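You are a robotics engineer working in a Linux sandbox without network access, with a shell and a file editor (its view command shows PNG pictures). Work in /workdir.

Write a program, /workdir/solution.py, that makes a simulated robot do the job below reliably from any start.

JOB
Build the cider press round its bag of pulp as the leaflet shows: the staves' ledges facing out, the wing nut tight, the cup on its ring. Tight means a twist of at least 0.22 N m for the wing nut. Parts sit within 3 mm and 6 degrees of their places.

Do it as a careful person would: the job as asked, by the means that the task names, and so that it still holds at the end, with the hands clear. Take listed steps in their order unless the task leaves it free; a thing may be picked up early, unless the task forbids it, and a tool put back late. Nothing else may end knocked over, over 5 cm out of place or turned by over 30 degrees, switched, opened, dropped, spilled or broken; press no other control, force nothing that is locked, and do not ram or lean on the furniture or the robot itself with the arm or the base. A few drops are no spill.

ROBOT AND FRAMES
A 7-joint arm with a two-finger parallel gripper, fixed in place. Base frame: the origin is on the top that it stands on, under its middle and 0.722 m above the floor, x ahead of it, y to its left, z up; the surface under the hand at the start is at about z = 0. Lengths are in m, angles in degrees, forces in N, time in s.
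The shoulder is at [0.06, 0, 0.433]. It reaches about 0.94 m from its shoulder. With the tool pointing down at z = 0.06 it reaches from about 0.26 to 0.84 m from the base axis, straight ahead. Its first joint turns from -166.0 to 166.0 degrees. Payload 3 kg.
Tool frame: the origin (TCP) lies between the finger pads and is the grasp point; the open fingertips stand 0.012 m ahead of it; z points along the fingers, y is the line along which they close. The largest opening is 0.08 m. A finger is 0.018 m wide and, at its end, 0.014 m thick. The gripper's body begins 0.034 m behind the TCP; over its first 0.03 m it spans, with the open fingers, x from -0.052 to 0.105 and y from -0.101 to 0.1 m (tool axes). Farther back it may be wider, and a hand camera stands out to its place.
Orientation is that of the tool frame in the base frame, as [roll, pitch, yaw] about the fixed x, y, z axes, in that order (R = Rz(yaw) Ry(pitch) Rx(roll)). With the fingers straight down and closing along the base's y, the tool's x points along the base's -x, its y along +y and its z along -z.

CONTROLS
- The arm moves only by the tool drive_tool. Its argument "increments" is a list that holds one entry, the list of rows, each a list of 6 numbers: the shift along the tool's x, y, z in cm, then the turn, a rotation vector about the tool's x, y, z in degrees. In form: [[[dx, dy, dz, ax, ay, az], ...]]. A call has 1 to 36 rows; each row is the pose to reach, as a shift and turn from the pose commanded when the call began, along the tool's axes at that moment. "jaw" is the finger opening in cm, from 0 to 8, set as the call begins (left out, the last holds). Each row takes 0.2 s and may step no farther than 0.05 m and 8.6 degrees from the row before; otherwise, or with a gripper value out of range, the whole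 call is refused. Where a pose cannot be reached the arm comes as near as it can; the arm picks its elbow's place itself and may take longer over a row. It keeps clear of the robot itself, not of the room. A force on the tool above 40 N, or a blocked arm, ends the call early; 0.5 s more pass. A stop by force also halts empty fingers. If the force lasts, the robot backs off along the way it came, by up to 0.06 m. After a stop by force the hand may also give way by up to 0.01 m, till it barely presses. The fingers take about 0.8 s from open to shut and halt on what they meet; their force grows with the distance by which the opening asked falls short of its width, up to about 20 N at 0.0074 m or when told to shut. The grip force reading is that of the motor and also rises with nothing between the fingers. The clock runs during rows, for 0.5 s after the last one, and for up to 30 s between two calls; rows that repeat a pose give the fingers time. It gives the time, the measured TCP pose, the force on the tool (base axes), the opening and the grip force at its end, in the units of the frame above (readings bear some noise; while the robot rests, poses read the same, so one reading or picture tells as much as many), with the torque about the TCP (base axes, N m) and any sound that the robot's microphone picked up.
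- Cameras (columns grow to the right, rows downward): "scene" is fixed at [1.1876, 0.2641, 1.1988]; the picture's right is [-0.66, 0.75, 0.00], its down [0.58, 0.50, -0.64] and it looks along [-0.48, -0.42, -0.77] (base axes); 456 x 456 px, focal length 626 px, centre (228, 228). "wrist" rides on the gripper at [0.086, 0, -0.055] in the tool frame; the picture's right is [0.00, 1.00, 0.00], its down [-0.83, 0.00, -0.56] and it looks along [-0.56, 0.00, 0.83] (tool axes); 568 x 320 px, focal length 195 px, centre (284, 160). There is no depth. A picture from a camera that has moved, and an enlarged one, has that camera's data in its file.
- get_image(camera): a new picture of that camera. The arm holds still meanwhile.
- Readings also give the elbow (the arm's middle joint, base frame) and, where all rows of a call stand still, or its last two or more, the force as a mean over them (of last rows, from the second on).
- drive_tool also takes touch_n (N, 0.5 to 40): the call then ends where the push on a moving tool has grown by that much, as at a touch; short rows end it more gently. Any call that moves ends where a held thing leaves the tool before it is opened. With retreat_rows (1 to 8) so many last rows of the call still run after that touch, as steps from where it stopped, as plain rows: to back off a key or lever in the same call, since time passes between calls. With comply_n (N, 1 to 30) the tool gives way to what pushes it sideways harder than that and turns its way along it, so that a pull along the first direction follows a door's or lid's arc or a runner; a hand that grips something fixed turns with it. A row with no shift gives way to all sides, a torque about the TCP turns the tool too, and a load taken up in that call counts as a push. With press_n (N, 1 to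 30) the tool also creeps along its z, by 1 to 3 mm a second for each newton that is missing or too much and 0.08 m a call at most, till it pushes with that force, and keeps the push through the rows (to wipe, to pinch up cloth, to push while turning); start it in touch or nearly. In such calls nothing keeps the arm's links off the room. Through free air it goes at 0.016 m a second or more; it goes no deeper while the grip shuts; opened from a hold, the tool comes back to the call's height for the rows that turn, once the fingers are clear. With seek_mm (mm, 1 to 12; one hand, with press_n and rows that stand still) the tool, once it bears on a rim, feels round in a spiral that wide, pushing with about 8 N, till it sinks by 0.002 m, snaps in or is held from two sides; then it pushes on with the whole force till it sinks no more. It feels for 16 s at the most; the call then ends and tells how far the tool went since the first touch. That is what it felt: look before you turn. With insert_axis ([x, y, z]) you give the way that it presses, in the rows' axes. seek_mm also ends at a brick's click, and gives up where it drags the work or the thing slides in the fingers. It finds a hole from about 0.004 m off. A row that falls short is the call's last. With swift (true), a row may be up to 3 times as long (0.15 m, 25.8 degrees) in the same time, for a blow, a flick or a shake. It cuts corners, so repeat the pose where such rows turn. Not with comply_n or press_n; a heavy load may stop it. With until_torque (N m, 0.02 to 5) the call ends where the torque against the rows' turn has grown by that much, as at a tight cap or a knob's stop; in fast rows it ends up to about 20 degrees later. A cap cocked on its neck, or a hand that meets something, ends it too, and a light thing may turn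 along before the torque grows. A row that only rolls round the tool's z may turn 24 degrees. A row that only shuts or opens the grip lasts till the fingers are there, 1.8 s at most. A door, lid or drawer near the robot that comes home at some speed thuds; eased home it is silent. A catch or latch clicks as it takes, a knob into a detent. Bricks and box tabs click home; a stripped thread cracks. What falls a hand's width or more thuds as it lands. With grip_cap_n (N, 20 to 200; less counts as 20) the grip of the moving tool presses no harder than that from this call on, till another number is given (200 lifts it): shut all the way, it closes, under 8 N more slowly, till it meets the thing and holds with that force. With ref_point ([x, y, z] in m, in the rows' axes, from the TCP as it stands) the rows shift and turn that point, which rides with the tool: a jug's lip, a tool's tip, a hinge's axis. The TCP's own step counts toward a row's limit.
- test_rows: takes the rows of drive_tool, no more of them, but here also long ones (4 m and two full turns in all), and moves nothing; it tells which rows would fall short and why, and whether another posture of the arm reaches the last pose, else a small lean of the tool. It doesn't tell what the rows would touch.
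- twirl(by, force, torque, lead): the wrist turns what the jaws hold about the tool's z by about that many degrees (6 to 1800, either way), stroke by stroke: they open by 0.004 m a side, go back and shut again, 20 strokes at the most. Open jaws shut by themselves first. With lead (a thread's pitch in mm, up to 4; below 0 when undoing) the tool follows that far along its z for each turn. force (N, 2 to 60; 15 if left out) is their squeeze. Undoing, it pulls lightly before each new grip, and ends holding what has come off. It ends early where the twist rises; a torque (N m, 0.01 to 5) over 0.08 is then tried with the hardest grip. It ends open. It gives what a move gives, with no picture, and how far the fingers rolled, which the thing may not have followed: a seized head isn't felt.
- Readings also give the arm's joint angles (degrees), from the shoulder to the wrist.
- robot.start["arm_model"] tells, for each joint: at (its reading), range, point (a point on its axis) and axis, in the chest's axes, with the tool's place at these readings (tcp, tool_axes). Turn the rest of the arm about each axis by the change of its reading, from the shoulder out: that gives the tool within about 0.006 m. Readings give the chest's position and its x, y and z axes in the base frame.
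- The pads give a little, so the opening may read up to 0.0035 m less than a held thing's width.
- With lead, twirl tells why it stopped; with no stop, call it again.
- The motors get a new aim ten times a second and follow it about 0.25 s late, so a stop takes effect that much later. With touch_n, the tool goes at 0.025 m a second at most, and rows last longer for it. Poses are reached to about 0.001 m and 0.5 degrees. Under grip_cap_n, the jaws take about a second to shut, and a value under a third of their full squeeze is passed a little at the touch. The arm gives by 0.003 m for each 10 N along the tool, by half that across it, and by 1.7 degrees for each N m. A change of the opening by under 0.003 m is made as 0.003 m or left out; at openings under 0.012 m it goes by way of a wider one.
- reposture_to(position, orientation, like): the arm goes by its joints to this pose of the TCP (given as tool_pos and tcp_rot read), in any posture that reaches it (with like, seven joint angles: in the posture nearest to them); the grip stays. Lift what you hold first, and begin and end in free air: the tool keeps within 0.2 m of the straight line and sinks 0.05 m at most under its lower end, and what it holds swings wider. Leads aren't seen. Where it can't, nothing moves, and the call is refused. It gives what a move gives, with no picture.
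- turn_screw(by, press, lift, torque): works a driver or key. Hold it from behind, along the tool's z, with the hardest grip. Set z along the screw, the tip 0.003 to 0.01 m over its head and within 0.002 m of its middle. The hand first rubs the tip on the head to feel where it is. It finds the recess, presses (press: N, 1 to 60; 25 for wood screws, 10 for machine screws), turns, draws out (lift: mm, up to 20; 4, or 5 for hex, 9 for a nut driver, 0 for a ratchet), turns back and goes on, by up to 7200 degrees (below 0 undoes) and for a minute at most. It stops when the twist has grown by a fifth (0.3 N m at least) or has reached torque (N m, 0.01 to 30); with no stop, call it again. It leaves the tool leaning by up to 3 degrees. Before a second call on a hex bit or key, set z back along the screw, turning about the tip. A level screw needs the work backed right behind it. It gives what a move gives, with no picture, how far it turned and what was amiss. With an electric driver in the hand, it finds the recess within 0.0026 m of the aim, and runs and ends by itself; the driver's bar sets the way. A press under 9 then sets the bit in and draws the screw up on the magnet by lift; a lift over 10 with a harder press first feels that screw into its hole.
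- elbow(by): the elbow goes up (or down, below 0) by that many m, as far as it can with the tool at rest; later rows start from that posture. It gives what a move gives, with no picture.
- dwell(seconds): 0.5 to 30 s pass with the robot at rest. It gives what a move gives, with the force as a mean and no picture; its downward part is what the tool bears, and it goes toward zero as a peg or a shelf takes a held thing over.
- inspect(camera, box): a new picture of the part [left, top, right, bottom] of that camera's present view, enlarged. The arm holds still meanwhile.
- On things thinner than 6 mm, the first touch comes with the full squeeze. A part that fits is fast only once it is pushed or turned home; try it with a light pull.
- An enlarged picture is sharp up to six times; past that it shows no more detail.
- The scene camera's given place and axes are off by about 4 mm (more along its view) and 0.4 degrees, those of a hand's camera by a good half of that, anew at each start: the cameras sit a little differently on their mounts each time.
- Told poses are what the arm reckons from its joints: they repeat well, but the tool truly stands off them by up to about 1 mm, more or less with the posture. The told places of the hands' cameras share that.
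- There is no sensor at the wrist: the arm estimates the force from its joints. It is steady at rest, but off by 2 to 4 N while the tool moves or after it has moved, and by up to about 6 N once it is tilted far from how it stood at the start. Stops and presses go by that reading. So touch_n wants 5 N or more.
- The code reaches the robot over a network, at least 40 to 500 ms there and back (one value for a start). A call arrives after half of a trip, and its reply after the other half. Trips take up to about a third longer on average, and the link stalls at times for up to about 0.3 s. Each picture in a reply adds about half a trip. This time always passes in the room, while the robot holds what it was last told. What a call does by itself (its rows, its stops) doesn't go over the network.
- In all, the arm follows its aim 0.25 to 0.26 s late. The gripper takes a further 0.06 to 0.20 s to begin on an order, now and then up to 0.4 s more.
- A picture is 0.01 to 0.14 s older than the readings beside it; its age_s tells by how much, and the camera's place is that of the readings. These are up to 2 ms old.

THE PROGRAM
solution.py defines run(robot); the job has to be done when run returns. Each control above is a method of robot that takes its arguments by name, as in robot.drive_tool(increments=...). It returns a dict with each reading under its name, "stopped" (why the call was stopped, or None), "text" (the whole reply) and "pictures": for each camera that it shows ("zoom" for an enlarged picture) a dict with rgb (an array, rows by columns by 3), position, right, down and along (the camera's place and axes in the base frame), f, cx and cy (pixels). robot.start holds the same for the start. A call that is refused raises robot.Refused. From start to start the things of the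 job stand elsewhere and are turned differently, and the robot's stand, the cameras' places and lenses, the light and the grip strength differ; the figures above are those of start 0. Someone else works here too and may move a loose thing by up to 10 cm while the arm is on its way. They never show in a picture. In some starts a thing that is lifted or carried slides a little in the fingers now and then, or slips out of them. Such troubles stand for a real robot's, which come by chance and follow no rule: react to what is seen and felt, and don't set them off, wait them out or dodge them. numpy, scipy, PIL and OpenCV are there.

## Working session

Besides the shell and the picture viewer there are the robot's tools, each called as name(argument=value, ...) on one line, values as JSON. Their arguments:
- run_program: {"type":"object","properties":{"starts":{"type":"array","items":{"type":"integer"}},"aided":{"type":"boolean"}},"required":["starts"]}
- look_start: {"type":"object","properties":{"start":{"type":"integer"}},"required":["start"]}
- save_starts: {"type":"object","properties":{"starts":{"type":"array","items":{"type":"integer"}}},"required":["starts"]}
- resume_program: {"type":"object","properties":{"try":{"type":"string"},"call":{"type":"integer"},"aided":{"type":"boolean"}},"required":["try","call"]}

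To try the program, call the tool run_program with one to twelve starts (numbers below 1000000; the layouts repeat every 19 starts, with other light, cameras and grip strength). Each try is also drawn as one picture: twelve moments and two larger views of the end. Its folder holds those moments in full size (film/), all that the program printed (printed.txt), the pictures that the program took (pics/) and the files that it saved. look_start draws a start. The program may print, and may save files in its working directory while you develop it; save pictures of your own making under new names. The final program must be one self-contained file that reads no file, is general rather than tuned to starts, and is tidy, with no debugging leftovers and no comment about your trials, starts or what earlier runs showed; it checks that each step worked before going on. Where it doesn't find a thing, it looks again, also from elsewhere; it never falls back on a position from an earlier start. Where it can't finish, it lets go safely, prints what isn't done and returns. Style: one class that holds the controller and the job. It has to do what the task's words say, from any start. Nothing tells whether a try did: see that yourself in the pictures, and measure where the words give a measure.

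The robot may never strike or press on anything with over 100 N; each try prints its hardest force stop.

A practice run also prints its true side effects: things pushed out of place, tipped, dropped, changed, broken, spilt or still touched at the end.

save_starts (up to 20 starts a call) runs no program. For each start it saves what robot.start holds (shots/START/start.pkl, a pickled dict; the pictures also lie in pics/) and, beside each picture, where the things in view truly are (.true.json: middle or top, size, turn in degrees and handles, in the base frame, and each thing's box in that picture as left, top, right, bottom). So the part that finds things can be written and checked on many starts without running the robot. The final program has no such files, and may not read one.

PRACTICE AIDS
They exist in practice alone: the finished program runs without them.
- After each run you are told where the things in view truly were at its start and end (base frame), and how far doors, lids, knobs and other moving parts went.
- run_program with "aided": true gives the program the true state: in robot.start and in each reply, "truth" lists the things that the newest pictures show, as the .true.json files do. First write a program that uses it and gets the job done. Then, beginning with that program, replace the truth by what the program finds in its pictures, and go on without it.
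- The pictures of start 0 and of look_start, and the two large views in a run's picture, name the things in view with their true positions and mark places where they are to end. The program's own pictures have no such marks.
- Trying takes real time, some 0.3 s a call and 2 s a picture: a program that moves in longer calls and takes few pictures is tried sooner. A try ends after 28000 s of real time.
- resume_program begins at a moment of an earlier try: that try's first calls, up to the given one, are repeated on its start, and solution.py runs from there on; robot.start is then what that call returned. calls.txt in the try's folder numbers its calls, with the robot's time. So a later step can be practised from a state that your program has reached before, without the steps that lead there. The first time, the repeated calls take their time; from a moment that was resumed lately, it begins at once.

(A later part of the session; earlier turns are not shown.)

```bash
cd /workdir; ls dev tools; wc -l dev/p*.py solution.py; ls runs | tail -12
```

```text
dev:
__pycache__
base.py
build.py
cal_test.py
dbg.py
devlib.py
ed.py
p1_geom.py
p2_arm.py
p3_vision.py
p4_shapes.py
p4b_grips.py
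p5_find.py
p6_control.py
p7_plan.py
p8_job.py
resume.py
resume.txt
show_found.py
t_cases.py
t_drag.py
t_find.py
t_last4.py
t_map.py
t_mat.py
t_plan.py
t_seats.py
t_views.py
t_why.py
t_why2.py
x_drag.py
x_nut.py
x_socket.py

tools:
mont.py
plan_all.sh
res.sh
   201 dev/p1_geom.py
    69 dev/p2_arm.py
   186 dev/p3_vision.py
   106 dev/p4_shapes.py
   145 dev/p4b_grips.py
   213 dev/p5_find.py
   284 dev/p6_control.py
   225 dev/p7_plan.py
   392 dev/p8_job.py
  1857 solution.py
  3678 total
013_start14
014_start14
014_start6
015_start17
015_start8
016_start8
017_start0
017_start13
017_start14
017_start17
017_start2
017_start7
```

```bash
cd /workdir; cat dev/p8_job.py
```

```text
    # ------------------------------------------------------------ finding and measuring

    def calibrate(self, things, spreads, views, reaches):
        """Fits the things together with the place of the camera on its mount."""
        for reach in reaches:
            error = settle_poses(things, spreads, views, self.others(*things), reach * MM, leeway(3, 3, 0.3, 0.3), JITTER)
            self.mount = self.mount @ twisted(np.eye(4), error)
            for view in views:
                view.pose = view.told @ self.mount

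    def find_mat(self, views):
        guess = guess_mat(views)
        mats = [make_thing("mat", guess @ turn(Z, yaw)) for yaw in (0, 180)]
        for mat in mats:
            search_pose(mat, views, self.things, leeway(8, 0, 0, 1), self.random)
            for reach in (0.012, 0.007):
                settle_poses([mat], [leeway(6, 0, 0, 1)], views, self.things, reach, view_spread=leeway(2, 2, 0.2, 0.2))
        self.mat = max(mats, key=lambda mat: edge_support(mat, views, self.things)[0])
        self.things.append(self.mat)
        self.calibrate([self.mat], [leeway(4, 0, 0, 0.5)], views, (8, 5, 3))
        log("mat", self.mat.pose[:3, 3], bearing(self.mat.pose[:3, 0]), edge_support(self.mat, views, self.others(self.mat)), twist_between(np.eye(4), self.mount))

    def views_round(self, points, bearings, margin=0.01, distance=0.38):
        """Pictures of the points from several sides."""
        centre, views = points.mean(0), []
        for side in bearings:
            eyes = [centre + distance * unit(heading(side + aside) * slope + Z)
                    for slope in (0.6, 0.4) for aside in (0, -25, 25)]
            if self.face(centre, eyes, [0, -0.3, -0.3, -0.3, -0.6, -0.6]):
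                views.append(self.snap(points, margin))
        return views

    def table_cells(self):
        return lattice(self.mat.pose @ shift(0, 0.12), 0.66, 0.38, CELL)

    def take_stock(self):
        """Finds the mat, the stand and the parts, and calibrates the hand's camera on them."""
        self.move(shift(z=max(0, 0.38 - self.tool[2, 3])) @ self.aim)
        views = self.survey()
        self.find_mat(views)
        for attempt in range(3):
            counts = {name: count - sum(t.name == name for t in self.things) for name, (count, _) in PARTS.items()}
            wanted = {name: (count, PARTS[name][1]) for name, count in counts.items() if count}
            if wanted:
                views = self.survey(0.04) if attempt else views
                self.things += find_parts(wanted, views, self.table_cells(), self.things, self.mat, self.random)
        self.stand = next((t for t in self.things if t.name == "stand"), None)
        if not self.stand:
            raise Impasse("the stand was not found")
        near = self.views_round(carry(self.stand.pose, TRAY[:-1]), (0, 90, 180, 270))
        self.calibrate([self.mat, self.stand], [leeway(2, 0, 0, 0.2), leeway(3, 2, 1, 1)], views + near, (5, 3, 2, 1.5))
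        self.stand.lost = edge_support(self.stand, near, self.others(self.stand))[0] < LIKELY
        log("stand", show(self.stand.pose), edge_support(self.stand, near, self.others(self.stand)), twist_between(np.eye(4), self.mount))
        for thing in self.loose():
            grounded(refit(thing, views, self.things, leeway(1.5, 1, 1, 2), self.random), self.mat)
        for thing in self.loose():
            self.tell_ends(thing)

    def tell_ends(self, thing):
        """Looks at a lying stave from its sides, to tell its tongue from its foot."""
        if thing.name == "stave" and abs(thing.pose[2, 2]) < 0.7:
            along = bearing(thing.pose[:3, 2])
            views = self.views_round(corners_of(thing), (along + 90, along - 90), distance=0.27)
            if views:
                self.confirm(thing, views, 1.0)

    def loose(self):
        return [t for t in self.others() if t.name in PARTS and t is not self.stand and not t.seat]

    def confirm(self, thing, views=None, bias=1.3):
        """Measures a loose part, by default from where the hand is, and notes if it is not there."""
        views = views or [self.snap(corners_of(thing), 0.02)]
        fit = examine(thing, views, self.others(thing), self.mat, self.random, bias)
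        log("  confirm", thing.name, show(fit.pose), "moved", gap(thing.pose, fit.pose), "support", fit.support, fit.evidence)
        log_view("confirm", views[-1], [fit], self.others(thing))
        last, evidence = edge_support(fit, views[-1:], self.others(thing))
        thing.lost = fit.support < LIKELY or last < 0.15 and evidence > 20
        thing.pose = thing.pose if thing.lost else fit.pose

    def look_round(self, *skipped):
        """Checks in one wide picture that the loose parts near the hand are where they were."""
        view = self.snap()
        for thing in self.loose():
            near = np.linalg.norm(middle_of(thing) - self.tool[:3, 3]) < 0.3
            if near and not any(thing is t for t in skipped) and in_frame(view, corners_of(thing)).all():
                fit = refit(make_thing(thing.name, thing.pose), [view], self.others(thing), leeway(1.5, 0.3, 0.3, 2), self.random)
                log("    round", thing.name, thing.pose[:3, 3], gap(thing.pose, fit.pose), fit.support, fit.evidence)
                thing.lost = fit.evidence > 20 and fit.support < 0.15
                thing.pose = grounded(fit, self.mat).pose if fit.evidence > 20 and fit.support > SURE else thing.pose

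    def put(self, thing, at):
        """Notes where a thing is; what sits on the stand goes with it."""
        for rider in self.things:
            if rider.seat and thing is self.stand:
                rider.pose = at @ inverse(thing.pose) @ rider.pose
        thing.pose = at

    def find_again(self, thing):
        """Looks for a lost thing round where it was, and then over the whole table."""
        known = [t for t in self.others(thing) if not t.lost and not (t.seat and thing is self.stand)]
        centre = pose(middle_of(thing) * (X + Y))
        for whole in (False, True, True):
            if whole:
                views, cells = self.survey(0.04), self.table_cells()
            else:
                views = self.views_round(carry(centre, lathe((130, 20), sides=8) * MM), range(45, 360, 90), thing.shape.radius)
                cells = lattice(centre, 0.18, 0.18, CELL)
            found = find_parts({thing.name: (1, PARTS[thing.name][1])}, views, cells, known, self.mat, self.random)
            log("  search", thing.name, whole, len(views), [(show(t.pose), t.support) for t in found])
            log_views("search", views, found, known)
            if found:
                self.put(thing, found[0].pose)
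                thing.lost = False
                self.tell_ends(thing)
                return
        raise Impasse(f"a {thing.name} is lost")

    def measure_stand(self, across=1.0):
        """Fits the stand, with all that is on it, to a picture from the arm's present posture."""
        view = self.snap(carry(self.stand.pose, TRAY) if self.tool[2, 3] > 0.15 else corners_of(self.stand))
        for wide in (across, 4):
            fit = refit(make_thing("stand", self.stand.pose), [view], [t for t in self.things if t is not self.stand],
                        leeway(wide, 0.7, 0.15, wide / 3), self.random)
            log("  stand moved", 1000 * twist_between(self.stand.pose, fit.pose), "support", fit.support, fit.evidence)
            log_view("stand", view, [fit], self.others(self.stand))
            if fit.evidence < 25:
                return
            if fit.support > 0.3:
                self.put(self.stand, fit.pose)
                return
        self.stand.lost = True
        raise Mishap("the stand was not where it had been")

    def measure_held(self):
        """Measures how the part lies in the fingers; it must not have slid since this was last known."""
        part, before = self.held, self.hold
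        part.pose = self.tool @ before
        view, fits = self.snap(corners_of(part)), []
        for slide in (1.2, 4, 9, 9):
            at = view.tool @ before
            spread = leeway_in_hand(view.tool, at[:3, 3], slide, 1.5 * slide)
            fits.append(refit(make_thing(part.name, at), [view], self.others(), spread, self.random))
            if fits[-1].support > SURE:
                break
        fit = max(fits, key=lambda t: t.support + 0.05 * (t is fits[0]))
        log("  held", part.name, "change", 1000 * twist_between(inverse(self.hold), inverse(fit.pose) @ view.tool), "support", [t.support for t in fits], fit.evidence, self.width)
        log_view("held", view, [fit], self.others())
        part.pose, self.hold = fit.pose, inverse(view.tool) @ fit.pose
        if np.greater(gap(inverse(before), inverse(self.hold)), (0.003, 4)).any():
            raise Mishap(f"the {part.name} slid in the fingers")

    # ------------------------------------------------------------ taking and putting

    def feel(self, target, stride=0.001, force=6):
        """Moves gently toward the target till something is touched; how far short of it the tool stopped."""
        self.move(target, stride=stride, touch_n=force)
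        log("  feel", self.stopped, "short", 1000 * (self.tool[:3, 3] - target[:3, 3]), "force", self.force)
        return gap(self.tool, target)[0]

    def approach(self, thing, tool, opening, joints):
        """Brings the hand close to a pose at a loose part; that pose, as the part is then seen to lie."""
        planned = thing.pose
        self.jaws(opening)
        self.travel(joints)
        self.look_round(thing)
        views = []
        for back in (0.04, 0.02):
            views.append(self.snap(corners_of(thing), 0.02))
            self.confirm(thing, views)
            if any(t.lost for t in self.things) or gap(planned, thing.pose)[1] > 20:
                raise Mishap("a part was not where it had been")
            target = thing.pose @ inverse(planned) @ tool
            if self.hand_room(target, opening, self.clutter(thing), 70) < 0.5 * MM:
                raise Mishap(f"the hand has too little room at a {thing.name}")
            self.above = target @ shift(z=-gap(self.above, target)[0])
            self.move(*[self.above] * (back > 0.03), target @ shift(z=-back), stride=0.015)
        return target

    def take(self, move):
        """Grips a part and lifts it."""
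        thing, planned = move.thing, move.thing.pose
        tool = self.approach(thing, planned @ move.grip.pose, move.pick.opening, move.pick.joints[0])
        thing.lost = True
        if self.feel(tool, 0.002, 8) > 0.003:
            raise Mishap(f"the fingers met something on their way to a {thing.name}")
        self.jaws(0)
        log("  gripped", self.width, move.grip.width, self.reply["grip_force"], self.force)
        if abs(self.width - move.grip.width + MM) > min(0.0035, 0.5 * move.grip.width):
            self.jaws(move.pick.opening)
            raise Mishap(f"the fingers did not close on a {thing.name} as they should")
        self.held, self.grip, self.hold = thing, move.grip, inverse(self.tool) @ thing.pose
        lift = [thing.pose @ inverse(planned) @ at @ inverse(self.hold) for at in move.pick.way[-2::-1]]
        thing.lost, self.above = False, lift[-1]
        self.move(*lift, stride=0.015)
        self.measure_held()

    def drag(self, move):
        """Drags a part over the ground with the fingertips pressed on its top."""
        thing = move.thing
        start = self.approach(thing, move.tools[0], move.opening, move.joints[0])
        thing.lost = True
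        if self.feel(shift(z=-0.005) @ start, 0.002) > 0.012:
            raise Mishap(f"the fingers met something on their way to a {thing.name}")
        tools = [self.aim @ inverse(move.tools[0]) @ tool for tool in move.tools]
        thing.pose, self.above = tools[-1] @ inverse(tools[0]) @ thing.pose, tools[-1] @ shift(z=-0.08)
        self.move(*tools[1:], stride=0.004, swing=3, press_n=10)
        log("  dragged", self.stopped, self.force)
        self.move(shift(z=0.006) @ self.aim, self.above)
        self.confirm(thing)

    def release(self, drop):
        """Lets go of the part and draws the hand back."""
        part, self.held = self.held, None
        part.pose, self.above = self.tool @ self.hold, self.aim @ shift(z=-drop.back)
        self.jaws(drop.opening)
        self.move(self.aim @ shift(z=-0.03), stride=0.006)
        self.move(self.above)

    def set_down(self, drop):
        """Stands the held part on a free spot."""
        part, way = self.held, drop.way
        self.move(*[at @ inverse(self.hold) for at in [*way[:-1], shift(z=0.02) @ way[-1]][:len(way)]], stride=0.015)
        self.feel(shift(z=0.004) @ way[-1] @ inverse(self.hold), 0.004, 8)
        self.feel(shift(z=-0.004) @ way[-1] @ inverse(self.hold), force=5)
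        self.release(drop)
        self.confirm(part)

    def over(self, place):
        """The tool's pose that has the held part at a pose in the stand's frame."""
        return self.stand.pose @ place @ inverse(self.hold)

    def line_up(self, place):
        """Brings the held part to a pose in the stand's frame, by what the camera sees of both."""
        for attempt in range(5):
            self.move(pose(RUN_UP) @ self.over(place), stride=0.012)
            self.move(self.over(place), stride=0.003, rest=1)
            self.measure_held()
            self.measure_stand()
            error = twist_between(self.stand.pose @ place, self.held.pose)
            log("  line up", 1000 * error[:3], np.degrees(error[3:]))
            if np.linalg.norm(error[:2]) < (0.5 + 0.1 * attempt) * MM and np.linalg.norm(error[3:]) < np.radians(1):
                return

    def insert(self, way):
        """Takes the held part down the way, given in the stand's frame, till it is felt to be home."""
        for attempt in range(5):
            self.line_up(pose(0.5 * MM * heading(120 * attempt) * (attempt > 1)) @ way[0])
            for place in way[1:-1]:
                self.feel(self.over(place), 0.003, 8)
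            home = self.over(way[-1])
            self.feel(pose((self.aim - home)[:3, 3] * (X + Y) * (len(way) < 3) - 0.004 * Z) @ home, force=8)
            log("  seated?", 1000 * (self.tool[:3, 3] - home[:3, 3]))
            if gap(self.tool, home)[0] < 0.003 or self.tool[2, 3] < home[2, 3]:
                return
            self.move(*map(self.over, way[-2::-1]), stride=0.005)
        raise Mishap(f"the {self.held.name} would not go home")

    def rolls(self, degrees, lead=0.0):
        """Poses that roll the tool about its own axis, and advance it by the lead for each turn."""
        return [self.aim @ shift(z=lead * a / 360) @ turn(Z, a) for a in np.linspace(0, degrees, 4)[1:]]

    def start_nut(self, way):
        """Sets the nut on the spindle with the wrist wound back, and turns it into the thread."""
        self.move(*self.rolls(STROKE[0] - 90 - self.joints[6]), swing=8)
        self.above, yaw = self.aim, bearing((inverse(self.stand.pose) @ self.aim @ self.hold)[:3, 0])
        self.insert([pose(place[:3, 3]) @ turn(Z, yaw) for place in way])
        self.move(*self.rolls(STROKE[1] - self.joints[6], PITCH), until_torque=TIGHT)

    def tighten(self):
        """Turns the nut down, half a turn at a time, till it bears on the disc and is tight."""
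        nut, disc = (next(t for t in self.things if t.name == name) for name in ("wing nut", "disc"))
        grip = next(grip for grip in grips_for(nut.name) if grip.final)
        for stroke in range(24):
            self.move(*self.rolls(STROKE[0] - self.joints[6]), swing=8)
            self.measure_stand()
            view = self.snap(corners_of(nut))
            fits = [refit(make_thing(nut.name, nut.pose @ turn(Z, a)), [view], self.others(nut), leeway(1, 1, 0.3, 8), self.random)
                    for a in (0, -20, -40)]
            nut.pose = max(fits, key=lambda t: t.support).pose
            height = (inverse(disc.pose) @ nut.pose)[2, 3] - 0.012
            log("  nut", show(inverse(self.stand.pose) @ nut.pose), height, [t.support for t in fits], self.joints)
            log_view("nut", view, [nut], self.others(nut))
            if 0.002 < height < 0.003: log_state(self)
            tool = min((nut.pose @ turn(Z, a) @ grip.pose for a in (0, 180)), key=lambda t: gap(t, self.aim)[1])
            self.above = tool @ shift(z=-0.03)
            self.move(self.above, tool @ shift(z=-0.008), stride=0.008)
            self.feel(tool, 0.003, 8)
            self.jaws(0)
            log("  grip", self.width, self.force, self.torque)
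            tight = False
            if height > 0.002:
                self.move(*self.rolls(STROKE[1] - self.joints[6], PITCH), until_torque=TIGHT)
                log("    turned", self.stopped, self.force, self.torque, self.joints[6], self.width)
            while self.joints[6] < STROKE[1] - 10 and height <= 0.002 and not tight:
                self.move(*self.rolls(12, PITCH), swing=2.1, until_torque=TIGHT)
                log("    turned", self.stopped, self.force, self.torque, self.joints[6], self.width)
                tight = self.stopped or self.torque[2] > 0.5
            nut.pose = self.aim @ inverse(tool) @ nut.pose
            self.jaws(0.04)
            self.move(self.aim @ shift(z=-0.03), stride=0.008)
            if tight:
                self.move(self.aim @ shift(z=-0.04))
                log_view("end", self.snap(corners_of(disc), 0.05), [t for t in self.things if t.seat], self.things)
                return

    def check_seat(self, part, seat):
        """Measures the part where it was put, and notes whether it sits as it should."""
        self.measure_stand()
        view = self.snap(corners_of(part))
        fits = [refit(t, [view], self.others(part), leeway(1.5, 1, 1, 2), self.random)
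                for t in likenesses(make_thing(part.name, part.pose))]
        fit = max(fits, key=lambda t: t.support * (1.5 if t is fits[0] else 1))
        log_view("seat", view, [fit], self.others(part))
        distance, degrees = misfit(self.stand.pose, seat, fit.pose)
        log("  in seat", show(inverse(self.stand.pose) @ fit.pose), distance, degrees, [t.support for t in fits], fit.evidence)
        part.pose, part.lost = fit.pose, fit.support < 0.15 and fit.evidence > 10
        if part.lost or (distance > 0.0025 or degrees > 5) and seat.name != "wing nut":
            raise Mishap(f"a {part.name} does not sit as it should")
        part.seat = seat

    def deliver(self, goal, seat):
        """Puts the held part in its seat or, if that is not the goal or can't be done now, on a free spot."""
        part = self.held
        drop = self.plan_drop(goal, seat)
        log("  drop", "seat" if drop.goal.seat else "stage", "caution", self.caution, "room", drop.room, drop.joints[1].round())
        self.travel(drop.joints[-1])
        self.measure_held()
        if not drop.goal.seat:
            self.set_down(drop)
            return
        way = [inverse(self.stand.pose) @ at for at in drop.way]
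        self.measure_stand(1.5)
        self.move(self.over(way[0]))
        self.start_nut(way[1:]) if seat.name == "wing nut" else self.insert(way[1:])
        self.release(drop)
        self.check_seat(part, seat)

    # ------------------------------------------------------------ the job

    def recover(self):
        """Takes the hand back into free air and finds again whatever was lost from sight or from the fingers."""
        if self.held:
            self.jaws(0)
        if self.above is not None and gap(self.aim, self.above)[0] > 0.002:
            self.move(self.above, stride=0.01, touch_n=15)
        for thing in self.others():
            if thing.lost:
                self.find_again(thing)

    def fill(self, seat):
        """Brings a part to that seat, in as many moves and attempts as it takes."""
        move, self.failed, setbacks = None, [], 0
        for _ in range(16):
            try:
                self.recover()
                if not self.held:
                    things = sorted((t for t in self.loose() if t.name == seat.name),
                                    key=lambda t: (not (move and t is move.thing), -np.linalg.norm(t.pose[:2, 3])))
                    move, setbacks = self.plan(things, seat, move), 0
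                    log_move(self, move, seat)
                    self.take(move) if move.goal else self.drag(move)
                if self.held:
                    self.deliver(move.goal if setbacks < 3 else None, seat)
                if move.thing.seat:
                    return
            except Mishap as mishap:
                print(f"Setback: {mishap}.")
                setbacks += 1
                if move and move.goal and not self.held and not move.thing.lost:
                    self.failed.append(move.grip)
        raise Impasse(f"no {seat.name} could be brought to its place")

    def build(self):
        self.take_stock()
        for seat in LEAFLET:
            if any(t.seat is seat for t in self.things):
                continue
            self.fill(seat)
            if seat.name == "wing nut":
                self.tighten()
            log_state(self)


def run(robot):
    job = CiderPress(robot)
    try:
        job.build()
    except Impasse as e:
        print("IMPASSE", e)
    finally:
        log_state(job)
```

```bash
cd /workdir; cat dev/p1_geom.py dev/p2_arm.py
```

```text
"""Builds the cider press round its bag of pulp.

The hand camera finds the parts by fitting their known shapes to the edges in its pictures.
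Each part is then gripped in a way that the arm reaches and that keeps the hand clear of
everything else, measured again in the fingers, set down by touch and checked in its place.
Lengths are in metres and angles in degrees, except in the shapes, which are drawn in mm.
"""
from functools import lru_cache
from itertools import product, takewhile
from types import SimpleNamespace as Record

import cv2
import numpy as np
from scipy.linalg import block_diag
from scipy.ndimage import gaussian_filter1d
from scipy.spatial import ConvexHull, cKDTree
from scipy.spatial.transform import Rotation

MM = 0.001
PATCH = 0.012
X, Y, Z = np.eye(3)


# ---------------------------------------------------------------- poses (4 x 4 matrices)

def unit(v):
    v = np.asarray(v, float)
    return v / np.maximum(np.linalg.norm(v, axis=-1, keepdims=True), 1e-12)


def pose(place=(0, 0, 0), axes=None):
    t = np.eye(4)
    t[:3, 3] = place
    if axes is not None:
        t[:3, :3] = axes
    return t


def shift(x=0.0, y=0.0, z=0.0):
    return pose((x, y, z))


def turn(axis, degrees):
    return pose(axes=Rotation.from_rotvec(np.radians(degrees) * np.asarray(axis)).as_matrix())


def inverse(t):
    return np.linalg.inv(t)


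def carry(t, points):
    return np.asarray(points) @ t[:3, :3].T + t[:3, 3]


def twisted(t, twist):
    """The pose shifted by twist[:3] and turned about its own origin by twist[3:] (radians)."""
    return pose(t[:3, 3] + twist[:3], Rotation.from_rotvec(twist[3:]).as_matrix() @ t[:3, :3])


def twist_between(a, b):
    return np.r_[b[:3, 3] - a[:3, 3], Rotation.from_matrix(b[:3, :3] @ a[:3, :3].T).as_rotvec()]


def gap(a, b):
    """Distance and angle between two poses."""
    twist = twist_between(a, b)
    return np.linalg.norm(twist[:3]), np.degrees(np.linalg.norm(twist[3:]))


def angle(u, v):
    return np.degrees(np.arccos(np.clip(np.dot(unit(u), unit(v)), -1, 1)))


def heading(degrees):
    return np.array([np.cos(np.radians(degrees)), np.sin(np.radians(degrees)), 0.0])


def bearing(v):
    return np.degrees(np.arctan2(v[1], v[0]))


# ---------------------------------------------------------------- shapes (unions of convex solids)

def box(x0, x1, y0, y1, z0, z1):
    return np.array(list(product((x0, x1), (y0, y1), (z0, z1))), float)


def lathe(*profile, sides=24, start=0, end=360):
    """Corners of a round solid, or of a sector of it, from (radius, height) pairs."""
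    return np.array([r * heading(a) + h * Z for r, h in profile
                     for a in np.linspace(start, end, sides + 1)])


def tube(inner, outer, z0, z1, sides=36, skip=0):
    step = 360 / sides
    return [lathe((inner, z0), (outer, z0), (inner, z1), (outer, z1), sides=1, start=k * step,
                  end=(k + 1) * step) for k in range(skip, sides - skip)]


def depth_in(shape, points):
    """For each point and solid, how far the point lies outside (below 0: inside) that solid."""
    return np.maximum.reduceat(points @ shape.planes[:, :3].T + shape.planes[:, 3], shape.first, axis=1)


def make_shape(solids, unseen=(), circles=(), piece=6, grain=4, above=-np.inf):
    """Planes, short edge pieces and skin points of solids, the points in patches round fewer marks.

    The unseen solids give no edges; circles (x, z, radius, facing up 1 or down -1) add some.
    """
    planes, first, edges, rims, faces, corners, core = [], [], [], [], [], [], []
    for index, solid in enumerate([*solids, *unseen]):
        solid = np.asarray(solid) * MM
        hull = ConvexHull(solid)
        first.append(len(planes))
        planes.extend(np.unique(hull.equations.round(7), axis=0))
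        corners.extend(solid[hull.vertices])
        core.extend(np.concatenate(np.linspace(solid.mean(0) + 0 * solid, solid, 5)[:4]))
        for i, (face, beside) in enumerate(zip(hull.simplices, hull.neighbors)):
            for k, j in enumerate(beside):
                n1, n2 = hull.equations[[i, j], :3]
                a, b = solid[np.delete(face, k)]
                if j > i and n1 @ n2 < 0.9:
                    rims.extend(np.linspace(a, b, int(2 * np.linalg.norm(b - a) / (grain * MM)) + 2))
                if j > i and n1 @ n2 < 0.9999 and index < len(solids):
                    count = max(1, round(np.linalg.norm(b - a) / (piece * MM)))
                    edges += [(a + (b - a) * (s + 0.5) / count, (b - a) / (2 * count), n1, n2)
                              for s in range(count)]
            a, b, c = solid[face]
            count = int(np.linalg.norm([a - b, b - c, c - a], axis=1).max() / (grain * MM)) + 1
            u, v = np.triu_indices(count + 1)
            faces.extend(a + np.outer(u, b - a) / count + np.outer(count - v, c - a) / count)
    shape = Record(planes=np.array(planes), first=np.array(first), corners=np.array(corners),
                   core=thinned(np.array(core), 4 * MM))
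    edges = np.array(edges).reshape(-1, 4, 3)
    for out, other in ((2, 3), (3, 2)):
        out, other = edges[:, out], edges[:, other]
        inward = unit(out * np.sum(out * other, 1, keepdims=True) - other)
        edges = edges[depth_in(shape, edges[:, 0] + (0.3 * inward + 0.1 * out) * MM).min(1) > 0]
    for x, z, radius, facing in circles:
        count = max(12, round(2 * np.pi * radius / piece))
        edges = np.r_[edges, [(np.array([x, 0, z]) * MM + radius * MM * heading(a),
                               heading(a + 90) * np.pi * radius * MM / count, facing * Z, facing * Z)
                              for a in np.arange(count) * 360 / count]]
    shape.mid, shape.half, shape.n1, shape.n2 = edges.transpose(1, 0, 2)
    shape.sharp = (np.sum(shape.n1 * shape.n2, 1) < 0.87) | (shape.n1 == shape.n2).all(1)
    shape.skin = np.r_[thinned(np.array(rims), grain * MM / 2), thinned(np.array(faces), grain * MM)]
    sides = np.split(shape.planes, first[1:])
    shape.sides = np.stack([np.resize(side, (max(map(len, sides)), 4)) for side in sides], 1)
    shape.skin = shape.skin[shape.skin[:, 2] > above * MM]
    shape.marks = thinned(shape.skin, PATCH)
    shape.patch = cKDTree(shape.marks).query(shape.skin)[1]
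    shape.low, shape.high = shape.corners.min(0), shape.corners.max(0)
    shape.centre = (shape.low + shape.high) / 2
    shape.radius = np.linalg.norm(shape.corners - shape.centre, axis=1).max()
    return shape


def thinned(points, cell):
    return points[np.unique(np.round(points / cell), axis=0, return_index=True)[1]]


def hidden(shape, at, eye, points):
    """Which of the points the shape, standing at that pose, hides from the eye."""
    back = inverse(at)
    eye, points = carry(back, eye), carry(back, points)
    ray = points - eye
    share = np.clip(ray @ (shape.centre - eye) / np.sum(ray * ray, 1), 0, 1)
    near = np.linalg.norm(eye + ray * share[:, None] - shape.centre, axis=1) < shape.radius
    result = np.zeros(len(points), bool)
    if near.any():
        start = shape.planes[:, :3] @ eye + shape.planes[:, 3] + 0.15 * MM
        rate = ray[near] @ shape.planes[:, :3].T + 1e-12
        cross = -start / rate
        enter = np.maximum.reduceat(np.where(rate < 0, cross, 0), shape.first, axis=1)
        leave = np.minimum.reduceat(np.where(rate > 0, cross, 1), shape.first, axis=1)
        result[near] = (np.maximum(enter, 0) < np.minimum(leave, 1)).any(1)
    return result


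def make_clutter(things):
    """The things' skins, kept for quick questions about the room between them."""
    points, marks = (np.concatenate([carry(t.pose, getattr(t.shape, key)) for t in things]) for key in ("skin", "marks"))
    firsts = np.cumsum([0, *[len(t.shape.marks) for t in things]])
    columns = [np.ascontiguousarray(np.c_[p, np.ones(len(p))].T, np.float32) for p in (points, marks)]
    return Record(tree=cKDTree(marks), points=columns[0], marks=columns[1],
                  patch=np.concatenate([t.shape.patch + first for t, first in zip(things, firsts)]))


def gaps_to(shape, at, columns):
    """How far points (columns of x, y, z, 1) lie outside the shape at that pose."""
    return (np.float32(shape.sides @ inverse(at)) @ columns).max(0).min(0)


def clearance(shape, at, clutter, most=0.02):
    """Free space between the shape at that pose and the clutter; below 0 where they cut into each other."""
    gaps = gaps_to(shape, at, clutter.marks)
    least = min(most, gaps.min())
    if least < -MM:
        return least
    near = np.flatnonzero((gaps < least + PATCH).take(clutter.patch))
    return gaps_to(shape, at, clutter.points[:, near]).min(initial=least)


# ---------------------------------------------------------------- the arm's kinematics

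SHOULDER = np.array([0.06, 0.0, 0.433])
UPPER_ARM, FOREARM, ELBOW_OFFSET = 0.316, 0.384, 0.0825
LINKS = [pose(SHOULDER), turn(X, -90), turn(X, 90) @ shift(z=UPPER_ARM),
         turn(X, 90) @ shift(ELBOW_OFFSET), turn(X, -90) @ shift(-ELBOW_OFFSET, 0, FOREARM),
         turn(X, 90), turn(X, 90) @ shift(0.088)]
FLANGE = shift(z=0.207)
READING_SIGN = np.array([1, 1, 1, -1, 1, -1, 1])
READING_ZERO = np.array([0, 0, 0, 0, 0, 180, 180])

# Balls that cover the arm: link, centre in the link's frame (mm), radius (mm).
ARM_BALLS = [(0, 0, 70, 0, 60), (0, 0, -70, 0, 60), (2, 0, 0, -190, 60), (2, 0, 0, -110, 60), (2, 82, 60, 0, 62),
             (3, 0, 0, 60, 62), (3, -82, 80, 0, 62), (4, 0, 0, -220, 60), (4, 0, 50, -160, 55),
             (4, 0, 80, -100, 42), (4, 0, 82, -45, 45), (4, 0, 78, 0, 54), (5, 0, 0, -5, 54), (5, 45, 10, 0, 50),
             *[(6, 0, 0, z, 48) for z in (-42, -10, 22, 54, 86)]]
BALL_LINK = np.array([ball[0] for ball in ARM_BALLS])
BALL_PLACE = np.array([[*ball[1:4], 1000] for ball in ARM_BALLS]) * MM
BALL_SIZE = np.array([ball[4] for ball in ARM_BALLS]) * MM


def spin(radians):
    t = np.zeros(np.shape(radians) + (4, 4))
    t[..., 0, 0] = t[..., 1, 1] = np.cos(radians)
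    t[..., 1, 0] = np.sin(radians)
    t[..., 0, 1] = -t[..., 1, 0]
    t[..., 2, 2] = t[..., 3, 3] = 1
    return t


def link_poses(joints):
    """Poses of the seven links and of the tool for joint readings (..., 7)."""
    q = np.radians(np.asarray(joints) * READING_SIGN + READING_ZERO)
    t, frames = np.eye(4), []
    for k, link in enumerate(LINKS):
        t = t @ link @ spin(q[..., k])
        frames.append(t)
    return np.stack([*frames, t @ FLANGE], -3)


def arm_balls(frames):
    return np.einsum("...kij,kj->...ki", frames[..., BALL_LINK, :3, :], BALL_PLACE)


def solve_arm(tool, rolls):
    """Joint readings (roll, 4 branches, 7) that put the tool there; NaN where none do."""
    q7 = np.radians(rolls + READING_ZERO[6])
    wrist = tool @ inverse(FLANGE) @ spin(-q7) @ inverse(LINKS[6])
    u = np.einsum("nji,nj->ni", wrist[:, :3, :3], SHOULDER - wrist[:, :3, 3])
    upper, fore = complex(-ELBOW_OFFSET, -UPPER_ARM), complex(-ELBOW_OFFSET, FOREARM)
    with np.errstate(invalid="ignore"):
        bend = np.arccos((abs(upper) ** 2 + abs(fore) ** 2 - np.sum(u * u, 1)) / (2 * abs(upper) * abs(fore)))
        q4 = np.angle(upper) - np.angle(fore) + bend
        v = upper * np.exp(-1j * q4) - fore
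        lean = np.arcsin(u[:, 2] / v.real)
    answers = []
    for q5 in (lean, np.pi - lean):
        q6 = np.arctan2(v.imag, v.real * np.cos(q5)) - np.arctan2(u[:, 1], u[:, 0])
        below = LINKS[3] @ spin(q4) @ LINKS[4] @ spin(q5) @ LINKS[5] @ spin(q6)
        r = wrist[:, :3, :3] @ below[:, :3, :3].transpose(0, 2, 1)
        for side in (1, -1):
            answers.append(np.c_[np.arctan2(side * r[:, 1, 2], side * r[:, 0, 2]),
                                 side * np.arccos(np.clip(r[:, 2, 2], -1, 1)),
                                 np.arctan2(side * r[:, 2, 1], -side * r[:, 2, 0]), q4, q5, q6, q7])
    joints = (np.degrees(np.stack(answers, 1)) - READING_ZERO) * READING_SIGN
    joints[..., :6] = (joints[..., :6] + 180) % 360 - 180
    return joints
```

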